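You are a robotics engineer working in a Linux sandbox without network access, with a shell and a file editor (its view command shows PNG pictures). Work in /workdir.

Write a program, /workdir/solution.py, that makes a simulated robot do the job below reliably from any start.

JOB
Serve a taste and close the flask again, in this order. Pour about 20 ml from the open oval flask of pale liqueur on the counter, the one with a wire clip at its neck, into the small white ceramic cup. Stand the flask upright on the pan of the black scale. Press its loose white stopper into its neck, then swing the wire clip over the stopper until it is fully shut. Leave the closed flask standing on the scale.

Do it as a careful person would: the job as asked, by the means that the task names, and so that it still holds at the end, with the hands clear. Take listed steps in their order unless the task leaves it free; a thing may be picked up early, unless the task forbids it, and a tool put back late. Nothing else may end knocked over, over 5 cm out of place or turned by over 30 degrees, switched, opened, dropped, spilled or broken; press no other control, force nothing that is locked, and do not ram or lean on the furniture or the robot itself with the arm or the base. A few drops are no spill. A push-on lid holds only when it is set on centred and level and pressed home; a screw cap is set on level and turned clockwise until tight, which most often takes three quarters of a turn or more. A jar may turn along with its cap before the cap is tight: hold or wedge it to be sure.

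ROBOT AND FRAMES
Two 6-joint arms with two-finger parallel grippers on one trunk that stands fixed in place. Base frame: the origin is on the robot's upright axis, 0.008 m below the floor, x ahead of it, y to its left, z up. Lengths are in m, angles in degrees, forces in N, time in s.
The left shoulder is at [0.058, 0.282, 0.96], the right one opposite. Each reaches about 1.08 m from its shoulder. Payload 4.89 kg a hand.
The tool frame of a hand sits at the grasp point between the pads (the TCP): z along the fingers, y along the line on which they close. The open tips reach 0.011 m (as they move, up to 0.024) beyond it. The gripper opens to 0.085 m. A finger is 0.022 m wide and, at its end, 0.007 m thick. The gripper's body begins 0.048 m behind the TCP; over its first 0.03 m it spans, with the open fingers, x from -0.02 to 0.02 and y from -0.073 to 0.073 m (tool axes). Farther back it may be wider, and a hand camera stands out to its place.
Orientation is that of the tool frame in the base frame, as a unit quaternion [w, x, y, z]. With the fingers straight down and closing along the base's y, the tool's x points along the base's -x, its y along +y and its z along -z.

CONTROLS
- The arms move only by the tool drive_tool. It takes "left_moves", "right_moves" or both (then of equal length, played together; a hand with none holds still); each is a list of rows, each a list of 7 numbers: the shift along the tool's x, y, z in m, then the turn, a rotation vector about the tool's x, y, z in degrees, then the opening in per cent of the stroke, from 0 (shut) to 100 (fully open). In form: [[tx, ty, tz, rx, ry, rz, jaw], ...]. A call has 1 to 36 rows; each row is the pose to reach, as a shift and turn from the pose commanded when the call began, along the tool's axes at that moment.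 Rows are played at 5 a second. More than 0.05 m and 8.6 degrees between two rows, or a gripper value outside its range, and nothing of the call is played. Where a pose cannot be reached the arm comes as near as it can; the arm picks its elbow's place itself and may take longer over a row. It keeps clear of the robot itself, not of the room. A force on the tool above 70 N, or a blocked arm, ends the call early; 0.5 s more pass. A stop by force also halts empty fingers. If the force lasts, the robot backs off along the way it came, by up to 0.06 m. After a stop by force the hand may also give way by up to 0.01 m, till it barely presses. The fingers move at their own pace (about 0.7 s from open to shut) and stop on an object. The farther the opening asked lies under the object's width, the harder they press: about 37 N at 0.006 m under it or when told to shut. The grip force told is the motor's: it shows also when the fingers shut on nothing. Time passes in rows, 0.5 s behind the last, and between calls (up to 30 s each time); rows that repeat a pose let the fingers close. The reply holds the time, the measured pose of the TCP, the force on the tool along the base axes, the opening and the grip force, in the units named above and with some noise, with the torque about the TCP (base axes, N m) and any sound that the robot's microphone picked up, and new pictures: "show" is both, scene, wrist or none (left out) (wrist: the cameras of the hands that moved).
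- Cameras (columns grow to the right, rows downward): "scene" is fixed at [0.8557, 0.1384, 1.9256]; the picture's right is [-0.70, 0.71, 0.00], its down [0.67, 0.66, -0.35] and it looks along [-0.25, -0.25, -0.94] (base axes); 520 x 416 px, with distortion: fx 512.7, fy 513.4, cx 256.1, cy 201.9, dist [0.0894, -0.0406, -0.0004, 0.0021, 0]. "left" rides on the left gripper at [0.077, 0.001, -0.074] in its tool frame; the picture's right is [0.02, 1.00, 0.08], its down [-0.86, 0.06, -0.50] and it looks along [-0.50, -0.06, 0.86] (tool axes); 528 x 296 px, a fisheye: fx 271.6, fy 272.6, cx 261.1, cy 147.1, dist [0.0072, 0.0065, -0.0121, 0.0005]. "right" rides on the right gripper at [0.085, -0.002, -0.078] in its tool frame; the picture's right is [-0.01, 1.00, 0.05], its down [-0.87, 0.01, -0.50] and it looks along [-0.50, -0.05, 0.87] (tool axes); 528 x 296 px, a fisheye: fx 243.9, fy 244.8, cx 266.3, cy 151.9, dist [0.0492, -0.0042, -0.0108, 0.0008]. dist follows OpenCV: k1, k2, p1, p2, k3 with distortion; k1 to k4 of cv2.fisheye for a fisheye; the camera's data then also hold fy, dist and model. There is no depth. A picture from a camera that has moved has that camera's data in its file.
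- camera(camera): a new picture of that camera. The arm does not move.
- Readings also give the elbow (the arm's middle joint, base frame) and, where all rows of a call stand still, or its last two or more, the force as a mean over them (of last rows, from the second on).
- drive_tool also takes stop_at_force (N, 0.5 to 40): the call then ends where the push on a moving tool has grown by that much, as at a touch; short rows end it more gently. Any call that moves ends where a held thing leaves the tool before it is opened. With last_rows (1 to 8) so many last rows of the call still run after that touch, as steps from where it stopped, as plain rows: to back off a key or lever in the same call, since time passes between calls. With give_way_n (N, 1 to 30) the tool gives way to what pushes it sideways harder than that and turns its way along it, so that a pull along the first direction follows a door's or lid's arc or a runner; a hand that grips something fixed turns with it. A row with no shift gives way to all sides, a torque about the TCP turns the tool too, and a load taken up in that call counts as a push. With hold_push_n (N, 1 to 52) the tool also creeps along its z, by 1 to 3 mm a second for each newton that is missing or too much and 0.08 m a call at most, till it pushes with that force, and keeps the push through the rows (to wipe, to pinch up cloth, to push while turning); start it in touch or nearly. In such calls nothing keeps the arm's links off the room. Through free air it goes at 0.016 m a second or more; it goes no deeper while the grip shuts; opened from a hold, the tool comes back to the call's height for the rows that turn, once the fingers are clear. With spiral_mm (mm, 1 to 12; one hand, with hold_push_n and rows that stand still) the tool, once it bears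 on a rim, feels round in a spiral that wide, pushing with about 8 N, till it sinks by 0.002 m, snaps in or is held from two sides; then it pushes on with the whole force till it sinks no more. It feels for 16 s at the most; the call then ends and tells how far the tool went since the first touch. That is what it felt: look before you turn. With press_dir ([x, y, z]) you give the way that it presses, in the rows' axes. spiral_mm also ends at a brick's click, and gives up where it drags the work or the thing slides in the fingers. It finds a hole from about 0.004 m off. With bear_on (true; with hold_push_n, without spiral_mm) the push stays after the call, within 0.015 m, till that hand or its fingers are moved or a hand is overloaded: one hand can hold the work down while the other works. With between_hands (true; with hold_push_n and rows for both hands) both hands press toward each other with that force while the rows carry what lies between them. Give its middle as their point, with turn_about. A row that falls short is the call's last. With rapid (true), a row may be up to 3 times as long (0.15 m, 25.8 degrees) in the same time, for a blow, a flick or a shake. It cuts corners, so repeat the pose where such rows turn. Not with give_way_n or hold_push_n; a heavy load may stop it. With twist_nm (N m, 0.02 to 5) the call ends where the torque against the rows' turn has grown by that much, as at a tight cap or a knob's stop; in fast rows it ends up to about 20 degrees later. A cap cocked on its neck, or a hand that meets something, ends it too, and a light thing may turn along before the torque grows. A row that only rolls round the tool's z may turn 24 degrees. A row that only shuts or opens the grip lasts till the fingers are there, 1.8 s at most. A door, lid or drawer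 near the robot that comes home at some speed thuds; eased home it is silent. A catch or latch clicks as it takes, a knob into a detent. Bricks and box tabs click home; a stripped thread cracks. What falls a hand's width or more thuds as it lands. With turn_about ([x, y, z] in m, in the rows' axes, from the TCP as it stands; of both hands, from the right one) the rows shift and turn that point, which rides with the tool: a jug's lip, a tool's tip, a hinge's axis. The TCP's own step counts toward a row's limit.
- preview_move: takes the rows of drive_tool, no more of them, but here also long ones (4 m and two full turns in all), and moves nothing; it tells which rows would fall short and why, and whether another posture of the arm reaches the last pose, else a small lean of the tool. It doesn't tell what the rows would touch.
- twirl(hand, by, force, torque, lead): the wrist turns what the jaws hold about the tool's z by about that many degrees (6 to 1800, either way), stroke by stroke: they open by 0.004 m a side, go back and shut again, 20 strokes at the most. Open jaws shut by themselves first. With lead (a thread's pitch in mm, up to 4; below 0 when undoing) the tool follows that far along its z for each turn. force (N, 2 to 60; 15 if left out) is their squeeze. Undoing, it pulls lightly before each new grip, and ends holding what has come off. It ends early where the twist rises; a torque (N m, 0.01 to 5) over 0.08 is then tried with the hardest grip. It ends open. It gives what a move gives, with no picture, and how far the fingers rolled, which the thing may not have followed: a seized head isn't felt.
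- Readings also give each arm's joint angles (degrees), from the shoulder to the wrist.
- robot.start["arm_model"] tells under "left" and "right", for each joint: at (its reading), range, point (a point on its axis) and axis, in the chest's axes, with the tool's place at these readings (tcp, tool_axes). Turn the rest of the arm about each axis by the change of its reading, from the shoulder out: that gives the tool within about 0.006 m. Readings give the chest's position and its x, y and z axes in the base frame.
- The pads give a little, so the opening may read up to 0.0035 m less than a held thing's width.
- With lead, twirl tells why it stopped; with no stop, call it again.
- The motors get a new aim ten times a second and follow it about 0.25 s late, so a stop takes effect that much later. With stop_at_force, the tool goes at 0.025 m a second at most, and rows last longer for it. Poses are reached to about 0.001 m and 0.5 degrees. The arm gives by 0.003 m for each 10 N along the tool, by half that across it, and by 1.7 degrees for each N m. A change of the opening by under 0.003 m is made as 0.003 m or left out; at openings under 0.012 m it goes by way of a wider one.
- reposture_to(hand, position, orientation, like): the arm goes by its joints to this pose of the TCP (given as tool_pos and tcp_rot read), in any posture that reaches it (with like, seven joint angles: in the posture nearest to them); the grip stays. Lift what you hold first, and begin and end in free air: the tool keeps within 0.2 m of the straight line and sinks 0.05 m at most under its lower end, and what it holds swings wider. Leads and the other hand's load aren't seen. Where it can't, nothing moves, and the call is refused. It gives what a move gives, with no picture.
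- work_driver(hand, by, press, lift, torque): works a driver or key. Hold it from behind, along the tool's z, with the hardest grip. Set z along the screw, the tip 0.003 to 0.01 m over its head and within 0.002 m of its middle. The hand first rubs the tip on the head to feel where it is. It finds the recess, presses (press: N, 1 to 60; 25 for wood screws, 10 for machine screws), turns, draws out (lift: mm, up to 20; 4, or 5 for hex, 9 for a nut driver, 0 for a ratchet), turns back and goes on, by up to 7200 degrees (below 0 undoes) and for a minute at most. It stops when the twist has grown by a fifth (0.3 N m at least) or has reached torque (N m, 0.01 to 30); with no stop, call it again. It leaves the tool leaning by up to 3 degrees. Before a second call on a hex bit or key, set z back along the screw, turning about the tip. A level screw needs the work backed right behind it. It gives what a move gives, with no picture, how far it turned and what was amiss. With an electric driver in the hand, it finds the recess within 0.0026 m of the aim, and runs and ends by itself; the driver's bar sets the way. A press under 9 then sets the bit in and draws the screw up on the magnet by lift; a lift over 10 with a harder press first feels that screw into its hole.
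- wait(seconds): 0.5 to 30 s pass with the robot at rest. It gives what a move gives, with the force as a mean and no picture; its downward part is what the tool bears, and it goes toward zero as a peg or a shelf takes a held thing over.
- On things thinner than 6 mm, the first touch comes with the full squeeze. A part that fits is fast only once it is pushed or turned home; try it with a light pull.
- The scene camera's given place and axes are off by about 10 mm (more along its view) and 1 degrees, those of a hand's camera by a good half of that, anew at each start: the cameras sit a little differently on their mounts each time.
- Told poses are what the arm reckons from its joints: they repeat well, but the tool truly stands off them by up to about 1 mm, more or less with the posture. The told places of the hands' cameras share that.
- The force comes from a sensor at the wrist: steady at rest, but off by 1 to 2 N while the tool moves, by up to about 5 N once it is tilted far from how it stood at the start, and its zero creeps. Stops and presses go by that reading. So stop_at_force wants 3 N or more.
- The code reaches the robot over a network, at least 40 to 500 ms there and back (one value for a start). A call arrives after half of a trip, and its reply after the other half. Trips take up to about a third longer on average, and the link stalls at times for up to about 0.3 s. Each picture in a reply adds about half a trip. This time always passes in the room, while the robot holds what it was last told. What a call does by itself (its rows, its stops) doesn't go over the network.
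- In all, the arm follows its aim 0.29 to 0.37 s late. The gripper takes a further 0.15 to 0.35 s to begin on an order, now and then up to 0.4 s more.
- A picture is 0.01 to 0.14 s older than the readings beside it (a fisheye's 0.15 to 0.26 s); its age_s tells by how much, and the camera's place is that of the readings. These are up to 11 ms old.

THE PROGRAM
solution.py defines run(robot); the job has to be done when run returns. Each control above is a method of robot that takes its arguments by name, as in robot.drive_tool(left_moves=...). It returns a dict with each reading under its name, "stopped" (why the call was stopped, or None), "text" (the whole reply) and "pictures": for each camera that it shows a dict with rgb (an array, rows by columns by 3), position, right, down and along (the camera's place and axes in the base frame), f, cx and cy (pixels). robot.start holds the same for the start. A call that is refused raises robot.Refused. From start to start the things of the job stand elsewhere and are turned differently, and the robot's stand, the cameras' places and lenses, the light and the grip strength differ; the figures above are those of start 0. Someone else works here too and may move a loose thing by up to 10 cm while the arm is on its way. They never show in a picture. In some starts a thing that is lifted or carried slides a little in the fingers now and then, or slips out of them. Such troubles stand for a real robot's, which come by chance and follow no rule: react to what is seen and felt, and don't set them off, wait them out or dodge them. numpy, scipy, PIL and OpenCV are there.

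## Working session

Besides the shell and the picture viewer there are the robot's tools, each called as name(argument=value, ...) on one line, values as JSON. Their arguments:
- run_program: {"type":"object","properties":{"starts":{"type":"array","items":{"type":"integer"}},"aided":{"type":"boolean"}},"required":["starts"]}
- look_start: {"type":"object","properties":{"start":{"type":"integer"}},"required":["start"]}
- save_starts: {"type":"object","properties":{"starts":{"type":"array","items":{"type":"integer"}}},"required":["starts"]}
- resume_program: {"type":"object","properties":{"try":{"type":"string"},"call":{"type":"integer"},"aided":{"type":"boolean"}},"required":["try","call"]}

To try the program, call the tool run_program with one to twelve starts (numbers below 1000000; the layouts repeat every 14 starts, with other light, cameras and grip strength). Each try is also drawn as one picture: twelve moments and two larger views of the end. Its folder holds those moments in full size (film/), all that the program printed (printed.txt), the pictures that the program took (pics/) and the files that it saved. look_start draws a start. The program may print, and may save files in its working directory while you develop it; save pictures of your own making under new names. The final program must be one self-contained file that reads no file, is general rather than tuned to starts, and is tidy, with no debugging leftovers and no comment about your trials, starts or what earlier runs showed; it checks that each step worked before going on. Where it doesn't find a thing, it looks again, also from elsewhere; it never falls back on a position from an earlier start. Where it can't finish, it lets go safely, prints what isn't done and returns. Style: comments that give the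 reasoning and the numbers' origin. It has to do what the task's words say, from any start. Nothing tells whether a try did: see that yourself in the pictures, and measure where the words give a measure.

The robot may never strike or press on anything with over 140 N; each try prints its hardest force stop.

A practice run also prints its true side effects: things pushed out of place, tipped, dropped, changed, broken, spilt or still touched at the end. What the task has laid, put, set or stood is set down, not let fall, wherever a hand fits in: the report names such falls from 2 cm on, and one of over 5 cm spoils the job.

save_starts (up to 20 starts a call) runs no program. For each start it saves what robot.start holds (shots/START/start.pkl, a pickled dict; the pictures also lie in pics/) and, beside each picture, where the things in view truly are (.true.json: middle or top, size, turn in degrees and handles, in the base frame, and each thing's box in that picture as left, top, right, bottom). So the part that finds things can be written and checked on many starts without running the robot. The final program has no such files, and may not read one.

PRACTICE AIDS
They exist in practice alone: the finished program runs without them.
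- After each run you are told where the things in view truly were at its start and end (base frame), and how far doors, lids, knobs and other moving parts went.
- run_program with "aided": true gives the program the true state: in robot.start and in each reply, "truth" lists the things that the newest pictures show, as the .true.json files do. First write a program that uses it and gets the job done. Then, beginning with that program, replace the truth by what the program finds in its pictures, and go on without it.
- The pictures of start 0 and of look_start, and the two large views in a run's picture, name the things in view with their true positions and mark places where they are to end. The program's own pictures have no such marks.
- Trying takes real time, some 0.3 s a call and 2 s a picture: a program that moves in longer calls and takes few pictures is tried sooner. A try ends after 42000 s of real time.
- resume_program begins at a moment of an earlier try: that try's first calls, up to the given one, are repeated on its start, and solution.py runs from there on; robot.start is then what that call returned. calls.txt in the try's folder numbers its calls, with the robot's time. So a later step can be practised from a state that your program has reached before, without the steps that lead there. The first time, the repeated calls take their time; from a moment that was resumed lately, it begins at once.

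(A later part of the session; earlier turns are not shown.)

```bash
cd /workdir && cat src/70_job.py
```

```text
# ------------------------------------------------------------------------------------- the job

TASTE = 20.0                                     # ml
TRIES = 5                                        # for each step


class Job:
    """The steps. Each one checks its result; after a Trouble and recover() it can begin again."""

    def __init__(self, robot):
        self.room = Room(robot)
        self.left, self.right = self.room.arms
        self.grip = None                         # on the flask, while it is carried
        self.stopper = None                      # in the right hand's frame, while it is carried
        self.taken = {}                          # by arm: what it carries, as that stood before

    @staticmethod
    def clasp(arm, width, name, opening=0.0):
        """Shut the fingers on a thing, the last bit from near by so as not to knock it."""
        arm.grip(width + 0.009)
        too_wide = arm.grip(opening) - width
        if not -0.005 < too_wide < 0.003 or arm.read("grip_force") < 3:   # the pads give 3.5 mm
            arm.grip(width + 0.02)
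            raise Trouble(f"the fingers didn't get hold of the {name}")

    # ---- the flask

    def hold_flask_for(self, purpose):
        """Get the flask into a grip for which `purpose` has a plan, and return that plan."""
        for _ in range(3):
            if not self.grip:
                self.lift_flask(choose_grip(self.room, purpose))
            now = (self.room, self.grip, self.grip.arm.pose)
            merit, plan = purpose(*now)
            if merit:
                return plan
            merit, rest = plan_rest(purpose, *now)
            self.set_flask_down(rest if merit else self.taken[self.grip.arm].pose)
        raise Trouble("the flask can't be gripped as needed")

    def lift_flask(self, grip):
        room, arm = self.room, grip.arm
        arm.grip(GRIP_OPENING)
        room.travel(arm, approach(holding(grip, room.things["flask"].pose), 1), grip.flipped)
        for share in (0.55, 0):
            room.confirm("flask", room.looks(arm))
            arm.move(approach(holding(grip, room.things["flask"].pose), share))
        self.clasp(arm, grip.width, "flask")
        self.grip, self.taken[arm] = grip, room.things.pop("flask")
        arm.load = grip.flask.spheres()
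        arm.nudge(UP * LIFT)
        self.inspect_grip()
        if apart(grip.flask.pose, self.grip.flask.pose)[0] > 0.03:       # the pads are off its flat
            self.set_flask_down(self.taken[arm].pose)
            raise Trouble("the flask slid too far in the fingers")

    def track_flask(self, views, height):
        """Note how the flask now sits between the pads, along which it can slide and turn; most
        of all its axis at this height. Returns by how much it has turned."""
        tool = self.grip.arm.pose
        thought = self.grip.flask.at(tool @ self.grip.flask.pose)
        closing = np.abs(self.grip.flask.pose[1, :3]).round()           # along the flask's axes
        spans = (*(0.008 * (1 - closing)), *(8 * closing), 0)
        guesses = []
        for slide, turn in itertools.product(np.arange(5) * -0.012, (-12, 0, 12)):
            guess = thought.changed([0, 0, slide, *(turn * closing), 0])
            guess = fit(guess, views, spans, rounds=(1,))
            guesses.append((guess.support - 0.04 * bool(slide or turn), guess))
        seen = fit(best_of(guesses), views, spans)
        if seen.support < SIGNS["flask"].least / 2:                      # the hand hides half of it
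            raise Trouble("the flask can't be seen in the fingers")
        turn = apart(thought.pose, seen.pose)[1]
        if turn < 4:                             # glass and liqueur show two outlines, 3 mm apart
            slide = seen.spot(UP * height) - thought.spot(UP * height)
            seen, turn = thought.at(shifted(thought.pose, slide)), 0.0
        self.grip = self.grip._replace(flask=seen.at(np.linalg.inv(tool) @ seen.pose))
        self.grip.arm.load = self.grip.flask.spheres()
        return turn

    def inspect_grip(self):
        """Look at the upright flask with the other hand, to know where its foot is."""
        room, arm = self.room, self.grip.arm
        views = room.look_round(room.other(arm), apply(arm.pose, self.grip.flask.spot(UP * 0.1)), 2)
        self.track_flask(views + [room.look(arm)], 0)
        return views

    def set_flask_down(self, pose):
        room, arm = self.room, self.grip.arm
        room.travel(room.other(arm), room.other(arm).home)
        room.travel(arm, lifted(self.grip, pose))
        room.confirm("scale", self.inspect_grip())
        tool = holding(self.grip, pose)
        # Down till the surface has taken over the flask's weight of 3 N, at last at 5 mm a second.
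        heights = [*np.arange(arm.pose[2, 3] - tool[2, 3], 0.012, -0.003),
                   *np.arange(0.012, -0.015, -0.001)]
        arm.move(shifted(tool, UP * heights[0]), SLOW)
        if not arm.follow([shifted(tool, UP * height) for height in heights], stop_at_force=4):
            arm.nudge(UP * LIFT)
            raise Trouble("the flask met no surface to stand on")
        arm.grip(arm.gap + 0.006)                # it settles on its foot, still caged
        arm.grip(GRIP_OPENING)
        room.things["flask"], self.grip, arm.load = self.grip.flask.at(pose), None, NOTHING
        arm.move(approach(arm.pose, 1))
        room.confirm("flask", room.looks(arm))
        room.travel(arm, arm.home)

    # ---- pouring

    def pour(self):
        room = self.room
        pour, lookout = self.hold_flask_for(plan_pour)
        arm, watcher = self.grip.arm, room.other(self.grip.arm)
        room.travel(watcher, watcher.home)
        room.travel(arm, pour_start(room, self.grip, pour))
        watcher.grip(STROKE)
        room.travel(watcher, lookout.pose, lookout.flipped)
        room.confirm("cup", room.looks(watcher))
        self.fill_cup(pour, watcher)
        volume = self.read_cup(room.look(watcher))
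        if volume < TASTE - 2:
            raise Trouble(f"the cup holds only about {volume:.0f} ml")
        print(f"The cup holds about {volume:.0f} ml.")

    def read_cup(self, view):
        cup = fit(self.room.things["cup"], [view], (0.003, 0.003, 0, 0, 0, 0, 0))
        if cup.support < SIGNS["cup"].least:
            raise Trouble("the cup is no longer under the flask")
        volume = millilitres(cup, view, placed(self.grip.arm.pose, self.grip.arm.load))
        if volume is None:
            raise Trouble("the level in the cup can't be seen")
        return volume

    def fill_cup(self, pour, watcher):
        """Dip the flask for a second at a time, and read the level when it has settled.

        A steady dribble would spatter past the cup, and could only be stopped as fast as the
        network allows. As measured, a dip of d degrees past the first drop gives d * d / 4 ml,
        and each 20 ml that are gone put the first drop off by a degree."""
        room, arm = self.room, self.grip.arm

        def tipped(tilt):
            return pour_pose(room, self.grip, pour, tilt)

        dip, volume, aim = FIRST_TILT + 6, 0.0, tipped(FIRST_TILT)
        arm.move(aim)
        try:
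            for _ in range(45):
                view = room.look(watcher)
                before, volume = volume, self.read_cup(view)
                if volume > TASTE - 0.8 or dip > LAST_TILT:
                    break
                if volume < before - 2:
                    raise Trouble("the level in the cup can't be read")
                gained = max(volume - before, 0.4 if volume else 1.0)    # less may not show
                wanted = min(TASTE - volume, max(2, 0.4 * (TASTE - volume)), 4)
                dip += gained / 20 + 2 * (math.sqrt(wanted) - math.sqrt(gained))
                dip += 2 * (dip < 74 and volume - before < 0.5)          # here a degree gives little
                dip -= min(self.track_flask([view], FLASK_HEIGHT), 2)    # it may tip more now
                rows = straight(aim, tipped(dip - 6), SLOW)
                rows += [tipped(dip - less) for less in (4, 2, 0, 0, 0, 2, 4, *[6] * 8)]
                arm.follow(rows, aim)
                aim = rows[-1]
        finally:
            # The lip stays over the cup till the last drop is in.
            arm.follow([tipped(dip - 6 - less) for less in range(0, 21, 3)], aim)
            arm.move(pour_start(room, self.grip, pour))

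    # ---- onto the scale

    def stand(self):
        """Stand the flask where it can be closed on the pan, unless it stands there already."""
        room = self.room
        if self.grip or not self.on_pan() or Closing(room, room.things["flask"]).margin(room) <= 0:
            self.set_flask_down(self.hold_flask_for(plan_stand))

    def on_pan(self):
        x, y, z = np.abs(step_between(self.room.pan, self.room.things["flask"].pose)[0])
        return max(x, y) < 0.052 and z < 0.008   # the pan's half, less the foot's

    @contextmanager
    def flask_held(self, height, width):
        """Hold the standing flask with the left hand, or it would tip under the right one's push.

        Gives the poses for closing it, from both hands' cameras, and the right one's picture."""
        room, arm = self.room, self.left
        self.face_flask(height)
        room.confirm("flask", room.looks(*room.arms))
        flask = room.things["flask"]
        arm.move(Closing(room, flask).hold(height))
        self.clasp(arm, width * flask.size, "flask")
        try:
            views = [room.look(arm), room.look(self.right)]
            flask = fit(flask, views, (0.004, 0.004, 0, 1.5, 1.5, 4, 0))     # a grip may lean it
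            if flask.support < SIGNS["flask"].least:
                raise Trouble("the flask's neck can't be seen")
            yield Closing(room, flask), views[1]
        finally:
            arm.grip(arm.gap + 0.005)            # it settles on its foot, still caged
            arm.grip(HOLD_OPENING)
            arm.move(backed(arm.pose, 0.08))

    def face_flask(self, height):
        """Bring the open left hand before the flask, and the right one's camera above it."""
        closing = Closing(self.room, self.room.things["flask"])
        self.room.travel(self.right, closing.overlook(), flipped=False)
        if self.left.opening != HOLD_OPENING:
            self.left.grip(HOLD_OPENING)
        self.room.travel(self.left, backed(closing.hold(height), 0.08), flipped=True)

    # ---- the stopper

    def take_stopper(self):
        room, arm = self.room, self.right
        grasps = [stopper_grasp(pitch) for pitch in (STEEP, 45)]         # a flatter hand is longer
        yaw, grasp = plan_stopper(room, room.things["stopper"].pose[:3, 3], grasps)

        def near(back):
            return backed(make_pose(room.things["stopper"].pose[:3, 3], UP * yaw) @ grasp, back)

        arm.grip(STOPPER_OPENING)
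        room.travel(arm, near(0.07), flipped=False)
        for back in (0.03, 0):
            room.confirm("stopper", room.looks(arm))
            arm.move(near(back), SLOW, stop_at_force=5)
        self.clasp(arm, 2 * STOPPER_RADIUS, "stopper")
        self.stopper = room.things["stopper"].at(np.linalg.inv(arm.pose) @ near(0) @ np.linalg.inv(grasp))
        self.taken[arm], arm.load = room.things.pop("stopper"), self.stopper.spheres()
        arm.move(backed(arm.pose, 0.07), SLOW)

    def put_stopper_back(self):
        room, arm = self.room, self.right
        place = self.taken[arm].pose[:3, 3]
        yaw, grasp = plan_stopper(room, place, [np.linalg.inv(self.stopper.pose)])
        pose = make_pose(place, UP * yaw) @ grasp
        room.travel(arm, backed(pose, 0.03))
        arm.move(backed(pose, -0.004), (0.002, 1), stop_at_force=3)
        arm.grip(STOPPER_OPENING)
        room.things["stopper"], self.stopper, arm.load = self.taken[arm], None, NOTHING
        arm.move(backed(pose, 0.07), SLOW)

    def plug(self):
        room, arm = self.room, self.right
        self.stand()
        if not self.stopper:
            self.take_stopper()
        with self.flask_held(BODY_HOLD, FLASK_THICKNESS) as (closing, view):
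            seen = fit(self.stopper.at(arm.pose @ self.stopper.pose), [view], (0.006, *[0] * 6))
            if seen.support > SIGNS["stopper"].least:
                self.stopper = seen.at(np.linalg.inv(arm.pose) @ seen.pose)
            snapped = self.press_stopper(closing.seat(self.stopper.pose))
            if snapped:
                arm.grip(STOPPER_OPENING)
                self.stopper, arm.load = None, NOTHING
                room.things["flask"].shape = flask_shape(plugged=True)
            arm.nudge(UP * 0.03)
        if not snapped:
            self.put_stopper_back()              # it may sit askew in the fingers by now
            raise Trouble("the stopper didn't snap in")

    def press_stopper(self, seat):
        arm = self.right
        arm.move(shifted(seat, UP * 0.02), SLOW)
        arm.heard = ""
        arm.move(shifted(seat, UP * 0.002), SLOW, stop_at_force=3)
        for force in (20, 45):                   # most often about 10 N are enough
            arm.drive([arm.row()] * 4, hold_push_n=force, spiral_mm=4,
                      press_dir=(-seat[2, :3]).tolist())
            if "snap" in arm.heard:
                return True
        return False

    # ---- the clip

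    def clip_angle(self):
        """Look at the plugged flask with both hands, and note the clip's angle that fits best."""
        self.face_flask(BODY_HOLD)
        flask, views = self.room.things["flask"], [self.room.look(arm) for arm in self.room.arms]

        def fitted(angle, slack):
            thing = Thing(flask_shape(True, angle), flask.pose, flask.size)
            thing = fit(thing, views, (slack, slack, 0, 0, 0, 1000 * slack, 0), rounds=(1, 0.4))
            return thing.support, (angle, thing)

        angle, flask = best_of(fitted(angle, 0.005) for angle in range(0, CLIP_OPEN + 1, 5))
        # Near level the pictures tell it poorly, and pinching too low does no harm.
        finer = [CLIP_OPEN] if angle >= 60 else range(max(0, angle - 4), angle + 5)
        angle, flask = best_of(fitted(each, 0.001) for each in finer)
        if flask.support < SIGNS["flask"].least:
            self.room.miss("flask")
        self.room.things["flask"] = flask
        return angle

    def swing_clip(self, closing, angle):
        """Pinch the clip by its corners and lead it up its arc till it bears on the stopper."""
        arm, width = self.right, CLIP_WIDTH * closing.flask.size
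        arm.grip(width + 0.012)
        above = closing.pinch(angle)
        above[2, 3] = arm.pose[2, 3]
        arm.move(above)
        arm.move(closing.pinch(angle), SLOW, stop_at_force=5)
        free = arm.force()
        # Lightly, since the wires have to turn between the pads.
        self.clasp(arm, width, "clip", opening=width - 0.0027)
        limit = 12                               # their friction alone holds it back with 2 to 12 N
        try:
            while angle > -10:                   # the arms bend, so it lags by a degree per newton
                turn = 8 if angle > 22 else 4
                step = (closing.pinch(angle - turn) - closing.pinch(angle))[:3, 3]
                push = arm.read("force") - free
                against = -push @ unit(step)
                if angle > 22:
                    limit = max(limit, against + 4)
                if against > limit or np.linalg.norm(push) > 25:
                    break
                arm.nudge(step + 0.00025 * (push + unit(step) * against))    # yield across the arc
                angle -= turn
            arm.nudge(0.0005 * push)             # or the flask would spring back as the pads part
        finally:
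            arm.grip(width + 0.012)
            arm.nudge(UP * 0.04)

    def press_clip(self, closing):
        """Press the clip over the stopper till it clicks, which takes up to 50 N. The left hand
        holds against that right under the stopper. Both arms bend, so both advance."""
        left, right, way = self.left, self.right, closing.shutting
        right.grip(FORK_GAP * closing.flask.size)
        right.move(shifted(closing.fork(-0.02), UP * 0.03))
        right.move(closing.fork(-0.02), SLOW, stop_at_force=5)
        free = right.force()
        right.heard = ""
        right.move(closing.fork(-0.003), (0.002, 1), stop_at_force=3)

        def advance(steps):
            rows = {}
            for arm, sign in ((right, 1), (left, -1)):
                shift = sign * 0.0015 * way @ arm.pose[:3, :3]
                # The push twists the left wrist and pads by 0.3 degrees a step; turn against it.
                turn = 0.3 * (arm is left) * np.cross(way, UP) @ arm.pose[:3, :3]
                rows[f"{arm.side}_moves"] = [arm.row(step * shift, step * turn) for step in steps]
            return right.note(self.room.robot.drive_tool(**rows))["stopped"]

        done = 0
        while "click" not in right.heard and done < 26 and math.dist(right.read("force"), free) < 60:
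            done += 1
            if advance([1, 1]):
                break
        if done:
            advance(-np.arange(1, done + 1))
        right.nudge(-way * 0.008)
        right.nudge(UP * 0.04)
        return "click" in right.heard

    def shut_clip(self):
        self.stand()
        angle = self.clip_angle()
        if angle > 15:
            with self.flask_held(BODY_HOLD, FLASK_THICKNESS) as (closing, _):
                self.swing_clip(closing, angle)
            if self.clip_angle() > 15:
                raise Trouble("the clip didn't come all the way up")
        with self.flask_held(LIP_HOLD, 2 * LIP_RADIUS) as (closing, _):
            clicked = self.press_clip(closing)
        # Short of its catch it rests at 5.6 degrees; the pictures tell its angle to about 2.
        if self.clip_angle() > (8 if clicked else 1):
            raise Trouble("the clip didn't click shut")

    # ---- between the steps

    def finish(self):
        """With the hands clear, see that the closed flask still stands on the pan."""
        if not self.on_pan():
            self.stand()
        self.face_flask(BODY_HOLD)
        self.room.confirm("flask", self.room.looks(*self.room.arms))
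        for arm in (self.right, self.left):
            self.room.travel(arm, arm.home)

    def recover(self):
        """Note what has slipped out, take the hands home unless they carry the flask, and look
        for whatever is missing."""
        room = self.room
        for arm in (self.right, self.left):
            if len(arm.load) and arm.grip(0) < 0.012:
                thing = self.taken[arm]
                print(f"The {thing.shape.name} has slipped out of the fingers.")
                below = make_pose((*arm.pose[:2, 3], room.counter))
                room.things[thing.shape.name] = thing.at(below)
                room.missing.add(thing.shape.name)
                arm.load = NOTHING
                if thing.shape is STOPPER:
                    self.stopper = None
                else:
                    self.grip = None
        free = [arm for arm in (self.right, self.left) if not (self.grip and self.grip.arm is arm)]
        for arm in free:
            room.withdraw(arm)
        room.find_missing(free)

    def let_go(self):
        """Set down what is still carried, and take the hands clear."""
        if self.grip:
            self.set_flask_down(self.taken[self.grip.arm].pose)
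        if self.stopper:
            self.put_stopper_back()
        for arm in (self.right, self.left):
            self.room.withdraw(arm)


def succeeds(robot, action):
    try:
        action()
    except (Trouble, robot.Refused) as trouble:
        print(f"Trouble: {trouble}.")
        return False
    return True


def run(robot):
    job = Job(robot)
    steps = [("finding the things", job.room.survey), ("pouring the taste", job.pour),
             ("standing the flask on the scale", job.stand), ("pressing the stopper in", job.plug),
             ("shutting the clip", job.shut_clip), ("leaving the closed flask", job.finish)]
    for number, (_, step) in enumerate(steps):
        for _ in range(TRIES):
            if succeeds(robot, step):
                break
            succeeds(robot, job.recover)
        else:
            succeeds(robot, job.let_go)
            print("Not done: " + ", ".join(name for name, _ in steps[number:]) + ".")
            return
    print("Done: the taste is poured, and the closed flask stands on the scale.")
```

```bash
cd /workdir && cat dev/rec.py dev/x_full.py dev/x_weigh.py dev/build.sh dev/ed.py dev/brief.py dev/calls.py dev/load.py; ls runs | tail -30
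```

```text
# ---- dev harness
import pickle as _pk, inspect as _ins
np.set_printoptions(precision=4, suppress=True, linewidth=170)
class _Rec:
    def __init__(s, robot):
        s._r = robot; s.start = robot.start; s.Refused = robot.Refused; s.log = [('start', {}, dict(robot.start), [])]; s.truth = {}
        s._t(robot.start)
    def _t(s, r):
        for th in r.get('truth') or []: s.truth[th['name']] = th
    def __getattr__(s, name):
        f = getattr(s._r, name)
        def call(**kw):
            r = f(**kw); s._t(r)
            fr = _ins.currentframe(); st = []
            while fr: st.append(fr.f_code.co_name); fr = fr.f_back
            s.log.append((name, kw, r, [x for x in st[1:] if x!='g'][:8]))
            if r.get('heard') or (r.get('stopped') and 'stop_at_force' not in kw): _dbg(len(s.log)-1,'EVENT',st[3:5],r.get('heard'),(r.get('stopped') or '')[:150])
            return r
        return call
    def save(s): _pk.dump(s.log, open('log.pkl', 'wb'))
import traceback, os
_FL,_CU,_ST='large clip top flask','ceramic tasting cup','bottle stopper'
def _err(robot,thing):
    nm={'flask':_FL,'cup':_CU,'stopper':_ST,'scale':'kitchen scale'}.get(thing.shape.name); t=robot.truth.get(nm)
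    if not t: return ''
    c=thing.spot(UP*t['size'][2]/2); tilt=math.degrees(math.acos(min(1,thing.pose[2,2])))
    return 'err %s tilt %.1f/%s'%(np.round((c-t['centre'])*1000,1),tilt,t['tilt'])+(' yaw %.1f'%((yaw_of(thing.pose[:,0])-t['yaw']+180)%360-180) if nm==_FL and tilt<30 else '')
def _T(t): return t and (t.shape.__dict__,t.pose,t.size)
def _unT(t):
    if not t: return t
    if isinstance(t[0],str): return Thing(SIGNS[t[0]].shape,*t[1:])
    if t[0]['name']!='flask': return Thing(SIGNS[t[0]['name']].shape,*t[1:])
    s=Shape.__new__(Shape); s.__dict__.update(t[0]); return Thing(s,*t[1:])
def _state(job):
    r=job.room
    return dict(cams={k:c.__dict__ for k,c in r.cameras.items()},room={k:getattr(r,k) for k in('mounts','counter','pan_on_scale','clutter','missing','ground')},things={k:_T(t) for k,t in r.things.items()},
        taken={k.side:_T(t) for k,t in job.taken.items()},stopper=_T(job.stopper),grip=job.grip and (job.grip.arm.side,job.grip.flipped,_T(job.grip.flask),job.grip.width),arms=[(a.opening,a.load) for a in r.arms])
def _restore(job,d,k):
    S=_pk.load(open(f'/workdir/{d}/state{k}.pkl','rb')); r=job.room
    for k,c in r.cameras.items(): c.__dict__.update(S['cams'][k])
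    r.__dict__.update(S['room']); r.things={k:_unT(t) for k,t in S['things'].items()}; job.taken={getattr(r,k,r.right):_unT(t) for k,t in S['taken'].items()}; job.stopper=_unT(S['stopper'])
    if S['grip']: job.grip=Grip(getattr(r,S['grip'][0]),S['grip'][1],_unT(S['grip'][2]),(S['grip']+(0.0335,))[3])
    for a,(o,l) in zip(r.arms,S['arms']): a.opening,a.load=o,l
    _pk.dump((S['cams'],r.counter),open('cal.pkl','wb'))
    r.left.force()
_LOG=[]; _FITS=[]
def _dbg(*a): _LOG.append(' '.join(str(x) for x in a))
def _hook(robot):
    def wrap(cls,name,after=None,before=None):
        if not hasattr(cls,name): return
        f=getattr(cls,name)
        def g(self,*a,**k):
            if before: before(self,*a)
            try: r=f(self,*a,**k)
            except Exception as e:
                if not getattr(e,'seen',0): _dbg(len(robot.log)-1,name,'RAISED',repr(e))
                e.seen=1; raise
            if after: after(self,r,*a)
            return r
        setattr(cls,name,g)
    n=lambda:len(robot.log)-1
    wrap(Room,'look',lambda s,r,*a:setattr(r,'k',n()))
    f0=fit
    def fit2(thing,views,spans,*a,**k):
        r=f0(thing,views,spans,*a,**k); who=_ins.currentframe().f_back.f_code.co_name
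        if who in('confirm','track_flask','flask_held','plug','read_cup') and 'rounds' not in k:
            _FITS.append((who,[v.k for v in views],_T(thing),spans,_T(r),r.support))
            if who!='read_cup': _dbg(n(),who,thing.shape.name,'sup %.2f'%r.support,'moved %.1f %.1f'%tuple(np.multiply(apart(thing.pose,r.pose),(1000,1))),_err(robot,r))
        return r
    globals()['fit']=fit2
    wrap(Room,'find',lambda s,r,name,*a:_dbg(n(),'find',name,r and 'sup %.2f size %.3f '%(s.things[name].support,s.things[name].size)+_err(robot,s.things[name])))
    wrap(Job,'clip_angle',lambda s,r,*a:_dbg(n(),'clip',r,robot.truth.get('wire clip',{}).get('now'),'sup %.2f'%s.room.things['flask'].support,_err(robot,s.room.things['flask'])))
    wrap(Job,'read_cup',lambda s,r,*a:_dbg(n(),'cup %.1f'%r,'tilt %.1f'%math.degrees(math.acos(min(1,(s.grip.arm.pose@s.grip.flask.pose)[2,2])))))
    c0=calibrate
    def cal2(views,cams):
        h=c0(views,cams); _pk.dump(({k:c.__dict__ for k,c in zip(('left','right','scene'),cams)},h),open('cal.pkl','wb')); return h
    globals()['calibrate']=cal2
    for st in('pour','stand','plug','shut_clip','fill_cup','recover','finish'):
        wrap(Job,st,before=lambda s,*a,st=st:(_dbg(n(),'STEP',st),_pk.dump(_state(s),open(f'state{n()}.pkl','wb'))))
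def _main(robot,body):
    robot=_Rec(robot); _hook(robot)
    try: body(robot)
    except Exception: print(traceback.format_exc()[-700:])
    finally: robot.save(); open('debug.txt','w').write('\n'.join(_LOG)+'\n'); _pk.dump(_FITS,open('fits.pkl','wb'))
_run=run
def run(robot): _main(robot,_run)
def _weigh(job):
    room=job.room; arm=room.right; sc=room.things['scale']
    disp=sc.spot(np.array([-np.sign(room.pan_on_scale[0,3])*0.085,0,0.018]))
    L=[l for l in room.lookouts(arm,disp,0.25,(45,),np.vstack([room.obstacles(),room.left.spheres()]),[arm.flipped]) if l.margin>0.02]
    l=min(L,key=lambda l:l.eye[0]+apart(arm.pose,l.pose)[1]/1000); room.travel(arm,l.pose); v=room.look(arm)
    g=np.stack(np.meshgrid(np.linspace(0.025,-0.025,50),np.linspace(0.045,-0.045,90),indexing='ij'),-1); ax=unit(room.pan[:3,3]-sc.spot(UP*0.018))
    cv2.imwrite('w%03d.png'%len(room.robot.log),v.at(v.rgb,disp+g[...,:1]*ax+g[...,1:]*np.cross(UP,ax))[...,::-1]); room.travel(arm,arm.home)
_W=[]
def _pre(name):
    f=getattr(Job,name)
    def g(job):
        if name not in _W: job.stand(); _weigh(job); _W.append(name)
        f(job)
    setattr(Job,name,g)
_pre('pour'); _pre('plug')
_run=run
def run(robot): _main(robot,_run)
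#!/bin/sh
cd /workdir
if [ -z "$1" ]; then cat src/*.py > solution.py; else cat src/*.py dev/rec.py "$@" > solution.py; fi
python -m py_compile solution.py && wc -l solution.py
def rep(p,old,new,n=1):
    s=open(p).read(); assert s.count(old)>=1,(p,old[:60]); assert n==0 or s.count(old)==n,(p,old[:60],s.count(old)); open(p,'w').write(s.replace(old,new))
def between(p,a,b,new):
    s=open(p).read(); i=s.index(a); j=s.index(b,i) if b else len(s); open(p,'w').write(s[:i]+new+s[j:])
import sys,re
for d in sys.argv[1:]:
    L=open(d+'/debug.txt').read().split('\n'); print('==',d)
    L=[l for l,m in zip(L,L[1:]+['']) if not('track_flask flask' in l and l.split()[:3]==m.split()[:3])]
    cups=[l.split() for l in L if re.match(r'\d+ cup ',l)]
    print('  cup',' '.join('%s@%s'%(c[2],c[4]) for i,c in enumerate(cups) if float(c[2])>0 or (i+1<len(cups) and float(cups[i+1][2])>0) or any(float(x[2])>0 for x in cups[:i]))[:400],'| clip',' '.join('/'.join(l.split()[2:4]) for l in L if re.match(r'\d+ clip ',l)))
    out=[]
    for i,l in enumerate(L):
        m=re.search(r'err \[(.*?)\]',l); s=re.search(r'sup (\S+)',l)
        big=m and max(abs(float(x)) for x in m.group(1).split())>(6 if 'track' in l else 3.5) and 'scale' not in l
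        if 'RAISED' in l or ('EVENT' in l and not re.search("snap|click",l)) or big or (s and float(s.group(1))<0.16) or (i+1<len(L) and 'RAISED' in L[i+1]): out.append('   '+l[:125])
    print('\n'.join(out[:7])) if out else 0
import sys; sys.path.insert(0,'dev')
from load import *
log=pickle.load(open(sys.argv[1]+'/log.pkl','rb')); a,b=int(sys.argv[2]),int(sys.argv[3]); rd={}
for k,(n,kw,r,st) in enumerate(log):
    rd.update(r)
    if a<=k<=b:
        sides=[s for s in('left','right') if s+'_moves' in kw or kw.get('hand')==s]; o=''
        for s in sides:
            A=Arm(None,s,rd); p=A.pose; o+=' %s n%d %s y%.0f p%.0f gap %.4f F%s'%(s[0],len(kw.get(s+'_moves',[])),np.round(p[:3,3],3),yaw_of(p[:,2]),-np.degrees(np.arcsin(p[2,2])),A.gap,A.read('force'))
        print(k,rd['time_s'],n[:5],kw.get('camera',''),'<'.join(x for x in st if x not in('drive','follow','run','<module>','main'))[:34],o,(r.get('stopped') or '')[:70],r.get('heard') or '')
import glob,sys,pickle,json
sys.path.insert(0,'/workdir/dev')
from mont import mont
for _f in sorted(glob.glob('/workdir/src/*.py')): exec(compile(open(_f).read(),_f,'exec'),globals())
np.set_printoptions(precision=4,suppress=True,linewidth=170)
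import os,time
def run_dir(n,prefix=('016','017')):
    return [d for p in prefix for d in glob.glob(f'/workdir/runs/{p}_start{n}')][0]
def new_cams(): return dict(left=Camera((0.006,0.6)),right=Camera((0.006,0.6)),scene=Camera((0.011,1.0)))
def load_log(d,cal=True):
    log=pickle.load(open(d+'/log.pkl','rb')); rd={}; truth={}; views=[]
    cams=new_cams(); h=None
    if cal:
        c,h=pickle.load(open(d+'/cal.pkl','rb'))
        for k in cams: cams[k].__dict__.update(c[k])
    arms=[Arm(None,s,rd) for s in('left','right')]
    for k,(name,kw,r,st) in enumerate(log):
        rd.update(r)
        for th in r.get('truth') or []: truth[th['name']]=th
        if name=='camera':
            c=kw['camera']; v=View(cams[c],r['pictures'][c],np.vstack([a.spheres() for a in arms])); v.truth=dict(truth); v.rd=dict(rd); v.st=st; v.k=k; v.name=c; views.append(v)
    sp=level_grid(USUAL_HEIGHT,0.02,(0.55,1.0),(-0.5,0.5))
    for c in cams.values():
        vs=[v for v in views[:11] if v.camera is c]
        if vs and not c.wood_green: c.wood_green=np.median(np.concatenate([v.at(v.green,sp)[v.at(v.clear,sp)==1] for v in vs]))
    return views,cams,h,truth,log
def u8(v): return np.ascontiguousarray(np.clip(v.rgb if hasattr(v,'rgb') else v,0,255).astype(np.uint8)[...,::-1])
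FL,CU,ST,CL,PA='large clip top flask','ceramic tasting cup','bottle stopper','wire clip','kitchen scale pan'
def crop(v,centre,half,size=220,marks=(),img=None,aspect=1.0):
    """upright pinhole crop round a 3-D centre"""
    c=np.array(centre,float); a=unit(c-v.place); r=unit(np.cross(a,UP)); dn=np.cross(a,r); W=int(size*aspect)
    g=(np.indices((size,W)).transpose(1,2,0)-[(size-1)/2,(W-1)/2])*2*half/size
    im=u8(v.at(v.rgb if img is None else img,c+g[...,:1]*dn+g[...,1:]*r)); D=np.linalg.norm(c-v.place)
    for pts,col in marks:
        q=np.reshape(pts,(-1,3))-v.place; q=q*(D/(q@a))[:,None]
        for x,y in zip(q@r*size/2/half+(W-1)/2,q@dn*size/2/half+(size-1)/2):
            if 0<=round(x)<W and 0<=round(y)<size: im[round(y),round(x)]=col
    return im
def load_old(d,n):
    cams=new_cams(); c,h=pickle.load(open(run_dir(n)+'/cal.pkl','rb')); views=[]
    for k in cams: cams[k].__dict__.update(c[k])
    for s in pickle.load(open(d+'/shots.pkl','rb')):
        arms=[Arm(None,a,s['read']) for a in('left','right')]
        v=View(cams[s['cam']],s['pic'],np.vstack([a.spheres() for a in arms])); v.truth=s['truth']; v.rd=s['read']; v.name=s['cam']; v.tag=s['tag']; views.append(v)
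    return views,h
def true_pose(v,name):
    t=v.truth[name]; return make_pose((*t['centre'][:2],t['foot_top_z'][0]),(0,0,t['yaw']))
017_start11
017_start12
017_start13
017_start7
017_start8
017_start9
018_start0
018_start5
019_start15
019_start16
019_start18
019_start21
020_start15
021_start15
022_start15
023_start15
023_start16
023_start18
023_start21
024_start14
024_start18
024_start20
024_start21
024_start24
024_start26
025_start21
025_start26
025_start29
025_start31
025_start34
```

```bash
cd /workdir && export OMP_NUM_THREADS=1; sed -n '/STEP shut_clip/,$p' runs/025_start26/debug.txt | cut -c1-170 | head -30; echo; sed -n '/STEP shut_clip/,$p' runs/025_start29/debug.txt | cut -c1-170| head -50
```

```text
209 STEP shut_clip
209 STEP stand
212 clip 85 85.0 sup 0.39 err [-0.2 -2.2  0. ] tilt 0.0/0 yaw -0.1
215 confirm flask sup 0.38 moved 0.3 0.1 err [-0.1 -1.8  0. ] tilt 0.0/0 yaw -0.2
220 flask_held flask sup 0.31 moved 4.2 1.5 err [-0.9 -2.4  0. ] tilt 1.3/0 yaw -1.0
250 clip 5 5.6 sup 0.30 err [-1.1 -1.1  0. ] tilt 0.0/0 yaw -0.5
254 confirm flask sup 0.32 moved 1.6 0.7 err [ 0.3 -2.   0. ] tilt 0.0/0 yaw -1.2
259 flask_held flask sup 0.33 moved 1.1 1.4 err [ 1.6 -2.2  0. ] tilt 1.0/1 yaw -0.3
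294 clip_angle RAISED Trouble('the flask is not where it was')
294 STEP recover
310 find flask sup 0.41 size 0.996 err [ 1.1 -0.7  0.1] tilt 0.0/0 yaw 1.3
310 STEP shut_clip
310 STEP stand
314 clip 6 5.6 sup 0.37 err [-0.  -1.3  0.1] tilt 0.0/0 yaw -0.3
318 confirm flask sup 0.35 moved 0.2 2.4 err [-0.2 -1.4  0.1] tilt 0.0/0 yaw -2.7
323 flask_held flask sup 0.31 moved 0.1 1.7 err [-0.3 -1.4  0.1] tilt 0.0/0 yaw -1.0
343 EVENT ['shut_clip', 'g'] None stopped in row 14 (right hand): the held thing left the tool; the commanded pose is now the measured one
344 EVENT ['move', 'nudge'] None stopped in row 1 (right hand): the held thing left the tool; the commanded pose is now the measured one
347 shut_clip RAISED Trouble('a move of the right hand ended early (stopped in row 1 (right hand): the held thing left the tool; the commanded pose is now the measured on
347 STEP recover
352 STEP shut_clip
352 STEP stand
357 confirm flask sup 0.37 moved 6.7 0.5 err [ 0.2 -0.4  0.1] tilt 0.0/0 yaw -1.1
360 confirm flask sup 0.36 moved 0.7 0.8 err [-0.3  0.   0.1] tilt 0.0/0 yaw -0.3
371 track_flask flask sup 0.28 moved 0.4 0.1 err [ 0.8 -1.9 -5.3] tilt 1.0/0 yaw -0.3
379 track_flask flask sup 0.27 moved 0.3 0.1 err [ 1.  -0.6 -4.4] tilt 0.3/0 yaw 0.3
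379 confirm scale sup 0.54 moved 0.0 0.0 err [ 0.3 -0.6  0.4] tilt 0.0/0
386 confirm flask sup 0.39 moved 0.9 1.5 err [ 0.2 -0.6  0.1] tilt 0.0/0 yaw -0.4
393 clip 6 5.6 sup 0.35 err [ 0.1 -1.7  0.1] tilt 0.0/0 yaw -1.2
397 confirm flask sup 0.36 moved 0.3 0.0 err [ 0.5 -1.6  0.1] tilt 0.0/0 yaw -1.2

284 STEP shut_clip
284 STEP stand
287 clip 85 85.0 sup 0.32 err [-0.2 -0.2 -0.6] tilt 0.0/0 yaw 1.5
290 confirm flask sup 0.35 moved 0.0 0.1 err [-0.2 -0.2 -0.6] tilt 0.0/0 yaw 1.4
295 flask_held flask sup 0.21 moved 0.9 0.6 err [ 0.3 -1.4 -0.6] tilt 0.5/0 yaw -0.0
325 clip 5 5.6 sup 0.29 err [-0.4 -0.9 -0.6] tilt 0.0/0 yaw 0.6
329 confirm flask sup 0.35 moved 0.2 0.7 err [-0.3 -0.8 -0.6] tilt 0.0/0 yaw -0.1
334 flask_held flask sup 0.28 moved 1.5 0.8 err [-1.8  0.8 -0.6] tilt 0.8/0 yaw -0.4
360 EVENT ['shut_clip', 'g'] None stopped in row 2 (right hand): the held thing left the tool; the commanded pose is now the measured one
361 EVENT ['shut_clip', 'g'] click 
370 clip_angle RAISED Trouble('the flask is not where it was')
370 STEP recover
390 find flask sup 0.32 size 0.996 err [ 0.7 -1.1 -1. ] tilt 0.0/0 yaw 179.8
390 STEP shut_clip
390 STEP stand
395 confirm flask sup 0.31 moved 0.8 2.5 err [ 0.1 -0.5 -1. ] tilt 0.0/0 yaw 177.3
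398 confirm flask sup 0.26 moved 0.3 0.2 err [ 0.2 -0.8 -1. ] tilt 0.0/0 yaw 177.1
409 track_flask flask sup 0.22 moved 0.1 0.0 err [-0.5 -0.6 -4.2] tilt 0.5/0 yaw 176.7
412 track_flask flask sup 0.18 moved 0.4 0.3 err [ 2.4 -0.9 -6.1] tilt 0.6/0 yaw 176.9
412 confirm scale sup 0.52 moved 0.0 0.0 err [ 0.7 -0.7 -0.6] tilt 0.0/0
419 confirm flask sup 0.29 moved 2.6 0.5 err [-0.2 -1.6 -1. ] tilt 0.0/0 yaw 177.2
425 clip 0 0.0 sup 0.33 err [-0.  -0.1 -1. ] tilt 0.0/0 yaw 178.5
429 confirm flask sup 0.40 moved 0.1 1.3 err [ 0.1 -0.1 -1. ] tilt 0.0/0 yaw 179.8
434 flask_held flask sup 0.43 moved 2.1 1.2 err [ 0.2  1.3 -1. ] tilt 0.7/0 yaw -179.2
475 clip_angle RAISED Trouble('the flask is not where it was')
475 STEP recover
495 find flask sup 0.29 size 0.994 err [ 0.1 -1.1 -1.1] tilt 0.0/0 yaw -0.0
495 STEP shut_clip
495 STEP stand
499 confirm flask sup 0.30 moved 0.8 0.5 err [-0.6 -0.7 -1.1] tilt 0.0/0 yaw 0.5
502 confirm flask sup 0.29 moved 2.2 0.9 err [-1.5  1.4 -1.1] tilt 0.0/0 yaw -0.4
513 track_flask flask sup 0.24 moved 1.2 0.4 err [ 0.7 -1.5 -2.3] tilt 0.2/0 yaw -0.1
521 track_flask flask sup 0.25 moved 0.2 0.0 err [ 0.6 -2.  -2.1] tilt 1.1/0 yaw -1.7
521 confirm scale sup 0.48 moved 0.0 0.0 err [ 0.7 -0.7 -0.6] tilt 0.0/0
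528 confirm flask sup 0.33 moved 3.2 0.7 err [-0.7 -0.3 -1.1] tilt 0.0/0 yaw -1.7
529 stand RAISED Trouble('the flask slid too far in the fingers')
529 STEP recover
530 STEP shut_clip
530 STEP stand
534 confirm flask sup 0.30 moved 0.6 1.1 err [-1.3 -0.2 -1.1] tilt 0.0/0 yaw -0.5
537 confirm flask sup 0.29 moved 1.0 1.4 err [-0.5  0.4 -1.1] tilt 0.0/0 yaw 0.9
548 track_flask flask sup 0.21 moved 1.4 0.3 err [-0.1 -1.1  0.7] tilt 0.4/0 yaw 0.8
556 track_flask flask sup 0.19 moved 0.1 0.0 err [-0.  -0.8 -0.2] tilt 0.1/0 yaw 0.9
556 confirm scale sup 0.49 moved 0.1 0.2 err [ 0.7 -0.6 -0.6] tilt 0.0/0
563 confirm flask sup 0.31 moved 1.7 1.2 err [-0.8  0.4 -1.1] tilt 0.0/0 yaw 2.9
569 clip 34 33.0 sup 0.33 err [ 0.4  0.2 -1.1] tilt 0.0/0 yaw 0.9
573 confirm flask sup 0.34 moved 0.4 0.3 err [ 0.7 -0.  -1.1] tilt 0.0/0 yaw 0.6
578 flask_held flask sup 0.21 moved 1.2 2.7 err [ 0.5 -0.4 -1.1] tilt 0.6/0 yaw 2.2
602 clip 5 5.6 sup 0.32 err [-0.5  0.2 -1.1] tilt 0.0/0 yaw -0.3
606 confirm flask sup 0.37 moved 0.4 1.0 err [-0.4 -0.1 -1.1] tilt 0.0/0 yaw -1.3
```

```bash
cd /workdir && export OMP_NUM_THREADS=1; python dev/calls.py runs/025_start26 255 294 | cut -c1-200 | sed 's/press_clip<shut_clip<succe//; s/<shut_clip//'
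```

```text
255 580.8 drive  move<flask_held<__enter__<shut_cli  l n7 [ 0.766 -0.286  1.035] y-46 p0 gap 0.0604 F[-2.1 -1.2 -0.7]  
256 582.9 drive  grip<clasp<flask_held<__enter__<sh  l n3 [ 0.766 -0.286  1.035] y-46 p0 gap 0.0312 F[-2.4 -0.8 -0.8]  
257 584.8 drive  grip<clasp<flask_held<__enter__<sh  l n3 [ 0.766 -0.286  1.035] y-46 p0 gap 0.0224 F[-2.  -0.8 -0.4]  
258 584.8 camer left look<flask_held<__enter__<shut_cli   
259 584.8 camer right look<flask_held<__enter__<shut_cli   
260 587.7 drive  grip<eds  r n3 [ 0.748 -0.322  1.115] y45 p60 gap 0.0268 F[ 1.1  0.2 -0.2]  
261 589.1 drive  move<eds  r n3 [ 0.747 -0.324  1.103] y46 p65 gap 0.0268 F[ 1.  -0.4  0.7]  
262 591.6 drive  move<eds  r n7 [ 0.747 -0.325  1.073] y45 p65 gap 0.0268 F[ 0.3 -0.8  0.6]  
263 593.0 wait  force<ed   
264 596.9 drive  move<eds  r n15 [ 0.759 -0.313  1.073] y46 p65 gap 0.0268 F[-1.1 -1.8 -0.7]  
265 598.2 drive  advance<  l n2 [ 0.767 -0.285  1.035] y-45 p0 gap 0.0224 F[ 3.7  2.3 -0.9] r n2 [ 0.76  -0.313  1.073] y46 p65 gap 0.0268 F[-3.9 -3.6 -0.6]  
266 599.5 drive  advance<  l n2 [ 0.767 -0.285  1.035] y-45 p0 gap 0.0224 F[ 5.3  5.2 -1. ] r n2 [ 0.76  -0.313  1.073] y46 p65 gap 0.0268 F[-5.9 -6.6 -0.5]  
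267 600.8 drive  advance<  l n2 [ 0.767 -0.285  1.035] y-45 p-0 gap 0.0224 F[8.8 6.8 0. ] r n2 [ 0.76  -0.313  1.073] y46 p65 gap 0.0268 F[-9.3 -7.8 -0.2]  
268 602.1 drive  advance<  l n2 [ 0.768 -0.285  1.035] y-45 p-0 gap 0.0224 F[11.4  8.9  0.2] r n2 [ 0.761 -0.312  1.073] y46 p66 gap 0.0272 F[-11.6 -10.4   0.3]  
269 603.4 drive  advance<  l n2 [ 0.768 -0.284  1.035] y-45 p-0 gap 0.0228 F[14.2 12.7 -0.6] r n2 [ 0.762 -0.312  1.073] y46 p66 gap 0.0272 F[-15.2 -13.3   0.6]  
270 604.7 drive  advance<  l n2 [ 0.768 -0.284  1.035] y-45 p-0 gap 0.0228 F[15.1 14.8 -0.8] r n2 [ 0.762 -0.311  1.073] y46 p66 gap 0.0268 F[-16.3 -16.5   1. ]  
271 606.0 drive  advance<  l n2 [ 0.768 -0.284  1.035] y-45 p0 gap 0.0228 F[18.3 15.5 -1.3] r n2 [ 0.762 -0.311  1.073] y47 p66 gap 0.0272 F[-19.4 -16.4   1.3]  
272 607.3 drive  advance<  l n2 [ 0.768 -0.284  1.035] y-45 p0 gap 0.0228 F[21.1 17.6 -0.7] r n2 [ 0.763 -0.31   1.073] y47 p66 gap 0.0272 F[-22.8 -18.7   1.1]  
273 608.7 drive  advance<  l n2 [ 0.768 -0.284  1.035] y-45 p0 gap 0.0228 F[22.6 19.  -1. ] r n2 [ 0.763 -0.31   1.073] y47 p66 gap 0.0272 F[-24.4 -19.8   1.2]  
274 610.1 drive  advance<  l n2 [ 0.768 -0.284  1.034] y-44 p0 gap 0.0228 F[24.8 21.8 -0.8] r n2 [ 0.763 -0.31   1.074] y47 p67 gap 0.0272 F[-27.1 -22.1   1.4]  
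275 611.4 drive  advance<  l n2 [ 0.769 -0.284  1.034] y-44 p0 gap 0.0228 F[27.3 24.1 -0.4] r n2 [ 0.764 -0.309  1.074] y47 p67 gap 0.0272 F[-29.3 -25.1   1.2]  
276 612.7 drive  advance<  l n2 [ 0.769 -0.284  1.035] y-44 p0 gap 0.0228 F[31.1 25.1  0.1] r n2 [ 0.765 -0.309  1.074] y47 p67 gap 0.0276 F[-32.9 -26.5   1.3]  
277 614.0 drive  advance<  l n2 [ 0.769 -0.284  1.035] y-44 p0 gap 0.0228 F[33.3 27.7  1.2] r n2 [ 0.765 -0.309  1.074] y47 p67 gap 0.0276 F[-34.8 -28.8   1.6]  
278 615.3 drive  advance<  l n2 [ 0.768 -0.286  1.035] y-44 p1 gap 0.0228 F[36.  24.7 -0.4] r n2 [ 0.765 -0.307  1.074] y48 p67 gap 0.0280 F[-37.2 -26.1   1.5]  
279 616.6 drive  advance<  l n2 [ 0.769 -0.286  1.035] y-44 p1 gap 0.0228 F[39.4 26.3 -0.3] r n2 [ 0.766 -0.306  1.073] y48 p67 gap 0.0284 F[-40.9 -27.    1.5]  
280 617.9 drive  advance<  l n2 [ 0.769 -0.287  1.034] y-44 p1 gap 0.0236 F[42.4 26.9  1. ] r n2 [ 0.766 -0.305  1.073] y48 p67 gap 0.0284 F[-42.9 -27.9   1.2]  
281 619.2 drive  advance<  l n2 [ 0.769 -0.287  1.034] y-44 p1 gap 0.0236 F[44.2 27.2 -0.8] r n2 [ 0.766 -0.304  1.074] y48 p67 gap 0.0284 F[-44.7 -29.5   1.6]  
282 620.5 drive  advance<  l n2 [ 0.769 -0.288  1.034] y-44 p1 gap 0.0232 F[46.9 27.2 -0.8] r n2 [ 0.767 -0.303  1.073] y49 p67 gap 0.0288 F[-47.6 -28.    2.1]  
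283 621.8 drive  advance<  l n2 [ 0.769 -0.288  1.034] y-44 p1 gap 0.0232 F[49.  30.1 -1.4] r n2 [ 0.767 -0.302  1.074] y49 p67 gap 0.0288 F[-50.3 -30.1   3.1]  
284 623.1 drive  advance<  l n2 [ 0.769 -0.288  1.034] y-44 p1 gap 0.0236 F[52.1 31.1 -0.2] r n2 [ 0.767 -0.302  1.074] y49 p67 gap 0.0288 F[-53.  -32.2   2.7]  
285 628.0 drive  advance<  l n20 [ 0.765 -0.291  1.035] y-46 p0 gap 0.0224 F[ -0.7 -13.7   0.2] r n20 [ 0.759 -0.307  1.072] y47 p64 gap 0.0276 F[ 0.8 12.8  1.5]  
286 629.7 drive  move<nudge<press_clip<su  r n3 [ 0.754 -0.318  1.072] y46 p65 gap 0.0268 F[ 0.6  0.  -0.3]  
287 632.4 drive  move<nudge<press_clip<su  r n9 [ 0.754 -0.318  1.112] y45 p65 gap 0.0268 F[ 0.9  0.  -1.1]  
288 634.0 drive  grip<flask_held<__exit__  l n3 [ 0.766 -0.286  1.035] y-46 p0 gap 0.0276 F[-1.2 -0.2 -0.8]  
289 636.0 drive  grip<flask_held<__exit__  l n3 [ 0.766 -0.286  1.035] y-46 p0 gap 0.0604 F[-1.4 -0.1 -0.8]  
290 638.3 drive  move<flask_held<__exit__  l n7 [ 0.71  -0.229  1.035] y-45 p-0 gap 0.0604 F[-2.2 -1.5 -1.4]  
291 639.9 drive  travel<face_flask<clip_angle<shut_  r n3 [ 0.747 -0.323  1.115] y45 p60 gap 0.0268 F[ 0.5 -0.2  0. ]  
292 642.1 drive  travel<face_flask<clip_angle<shut_  l n4 [ 0.71  -0.229  0.965] y-45 p0 gap 0.0604 F[-2.  -1.1 -0.5]  
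293 642.1 camer left look<clip_angle<succeeds   
294 642.1 camer right look<clip_angle<succeeds   
```

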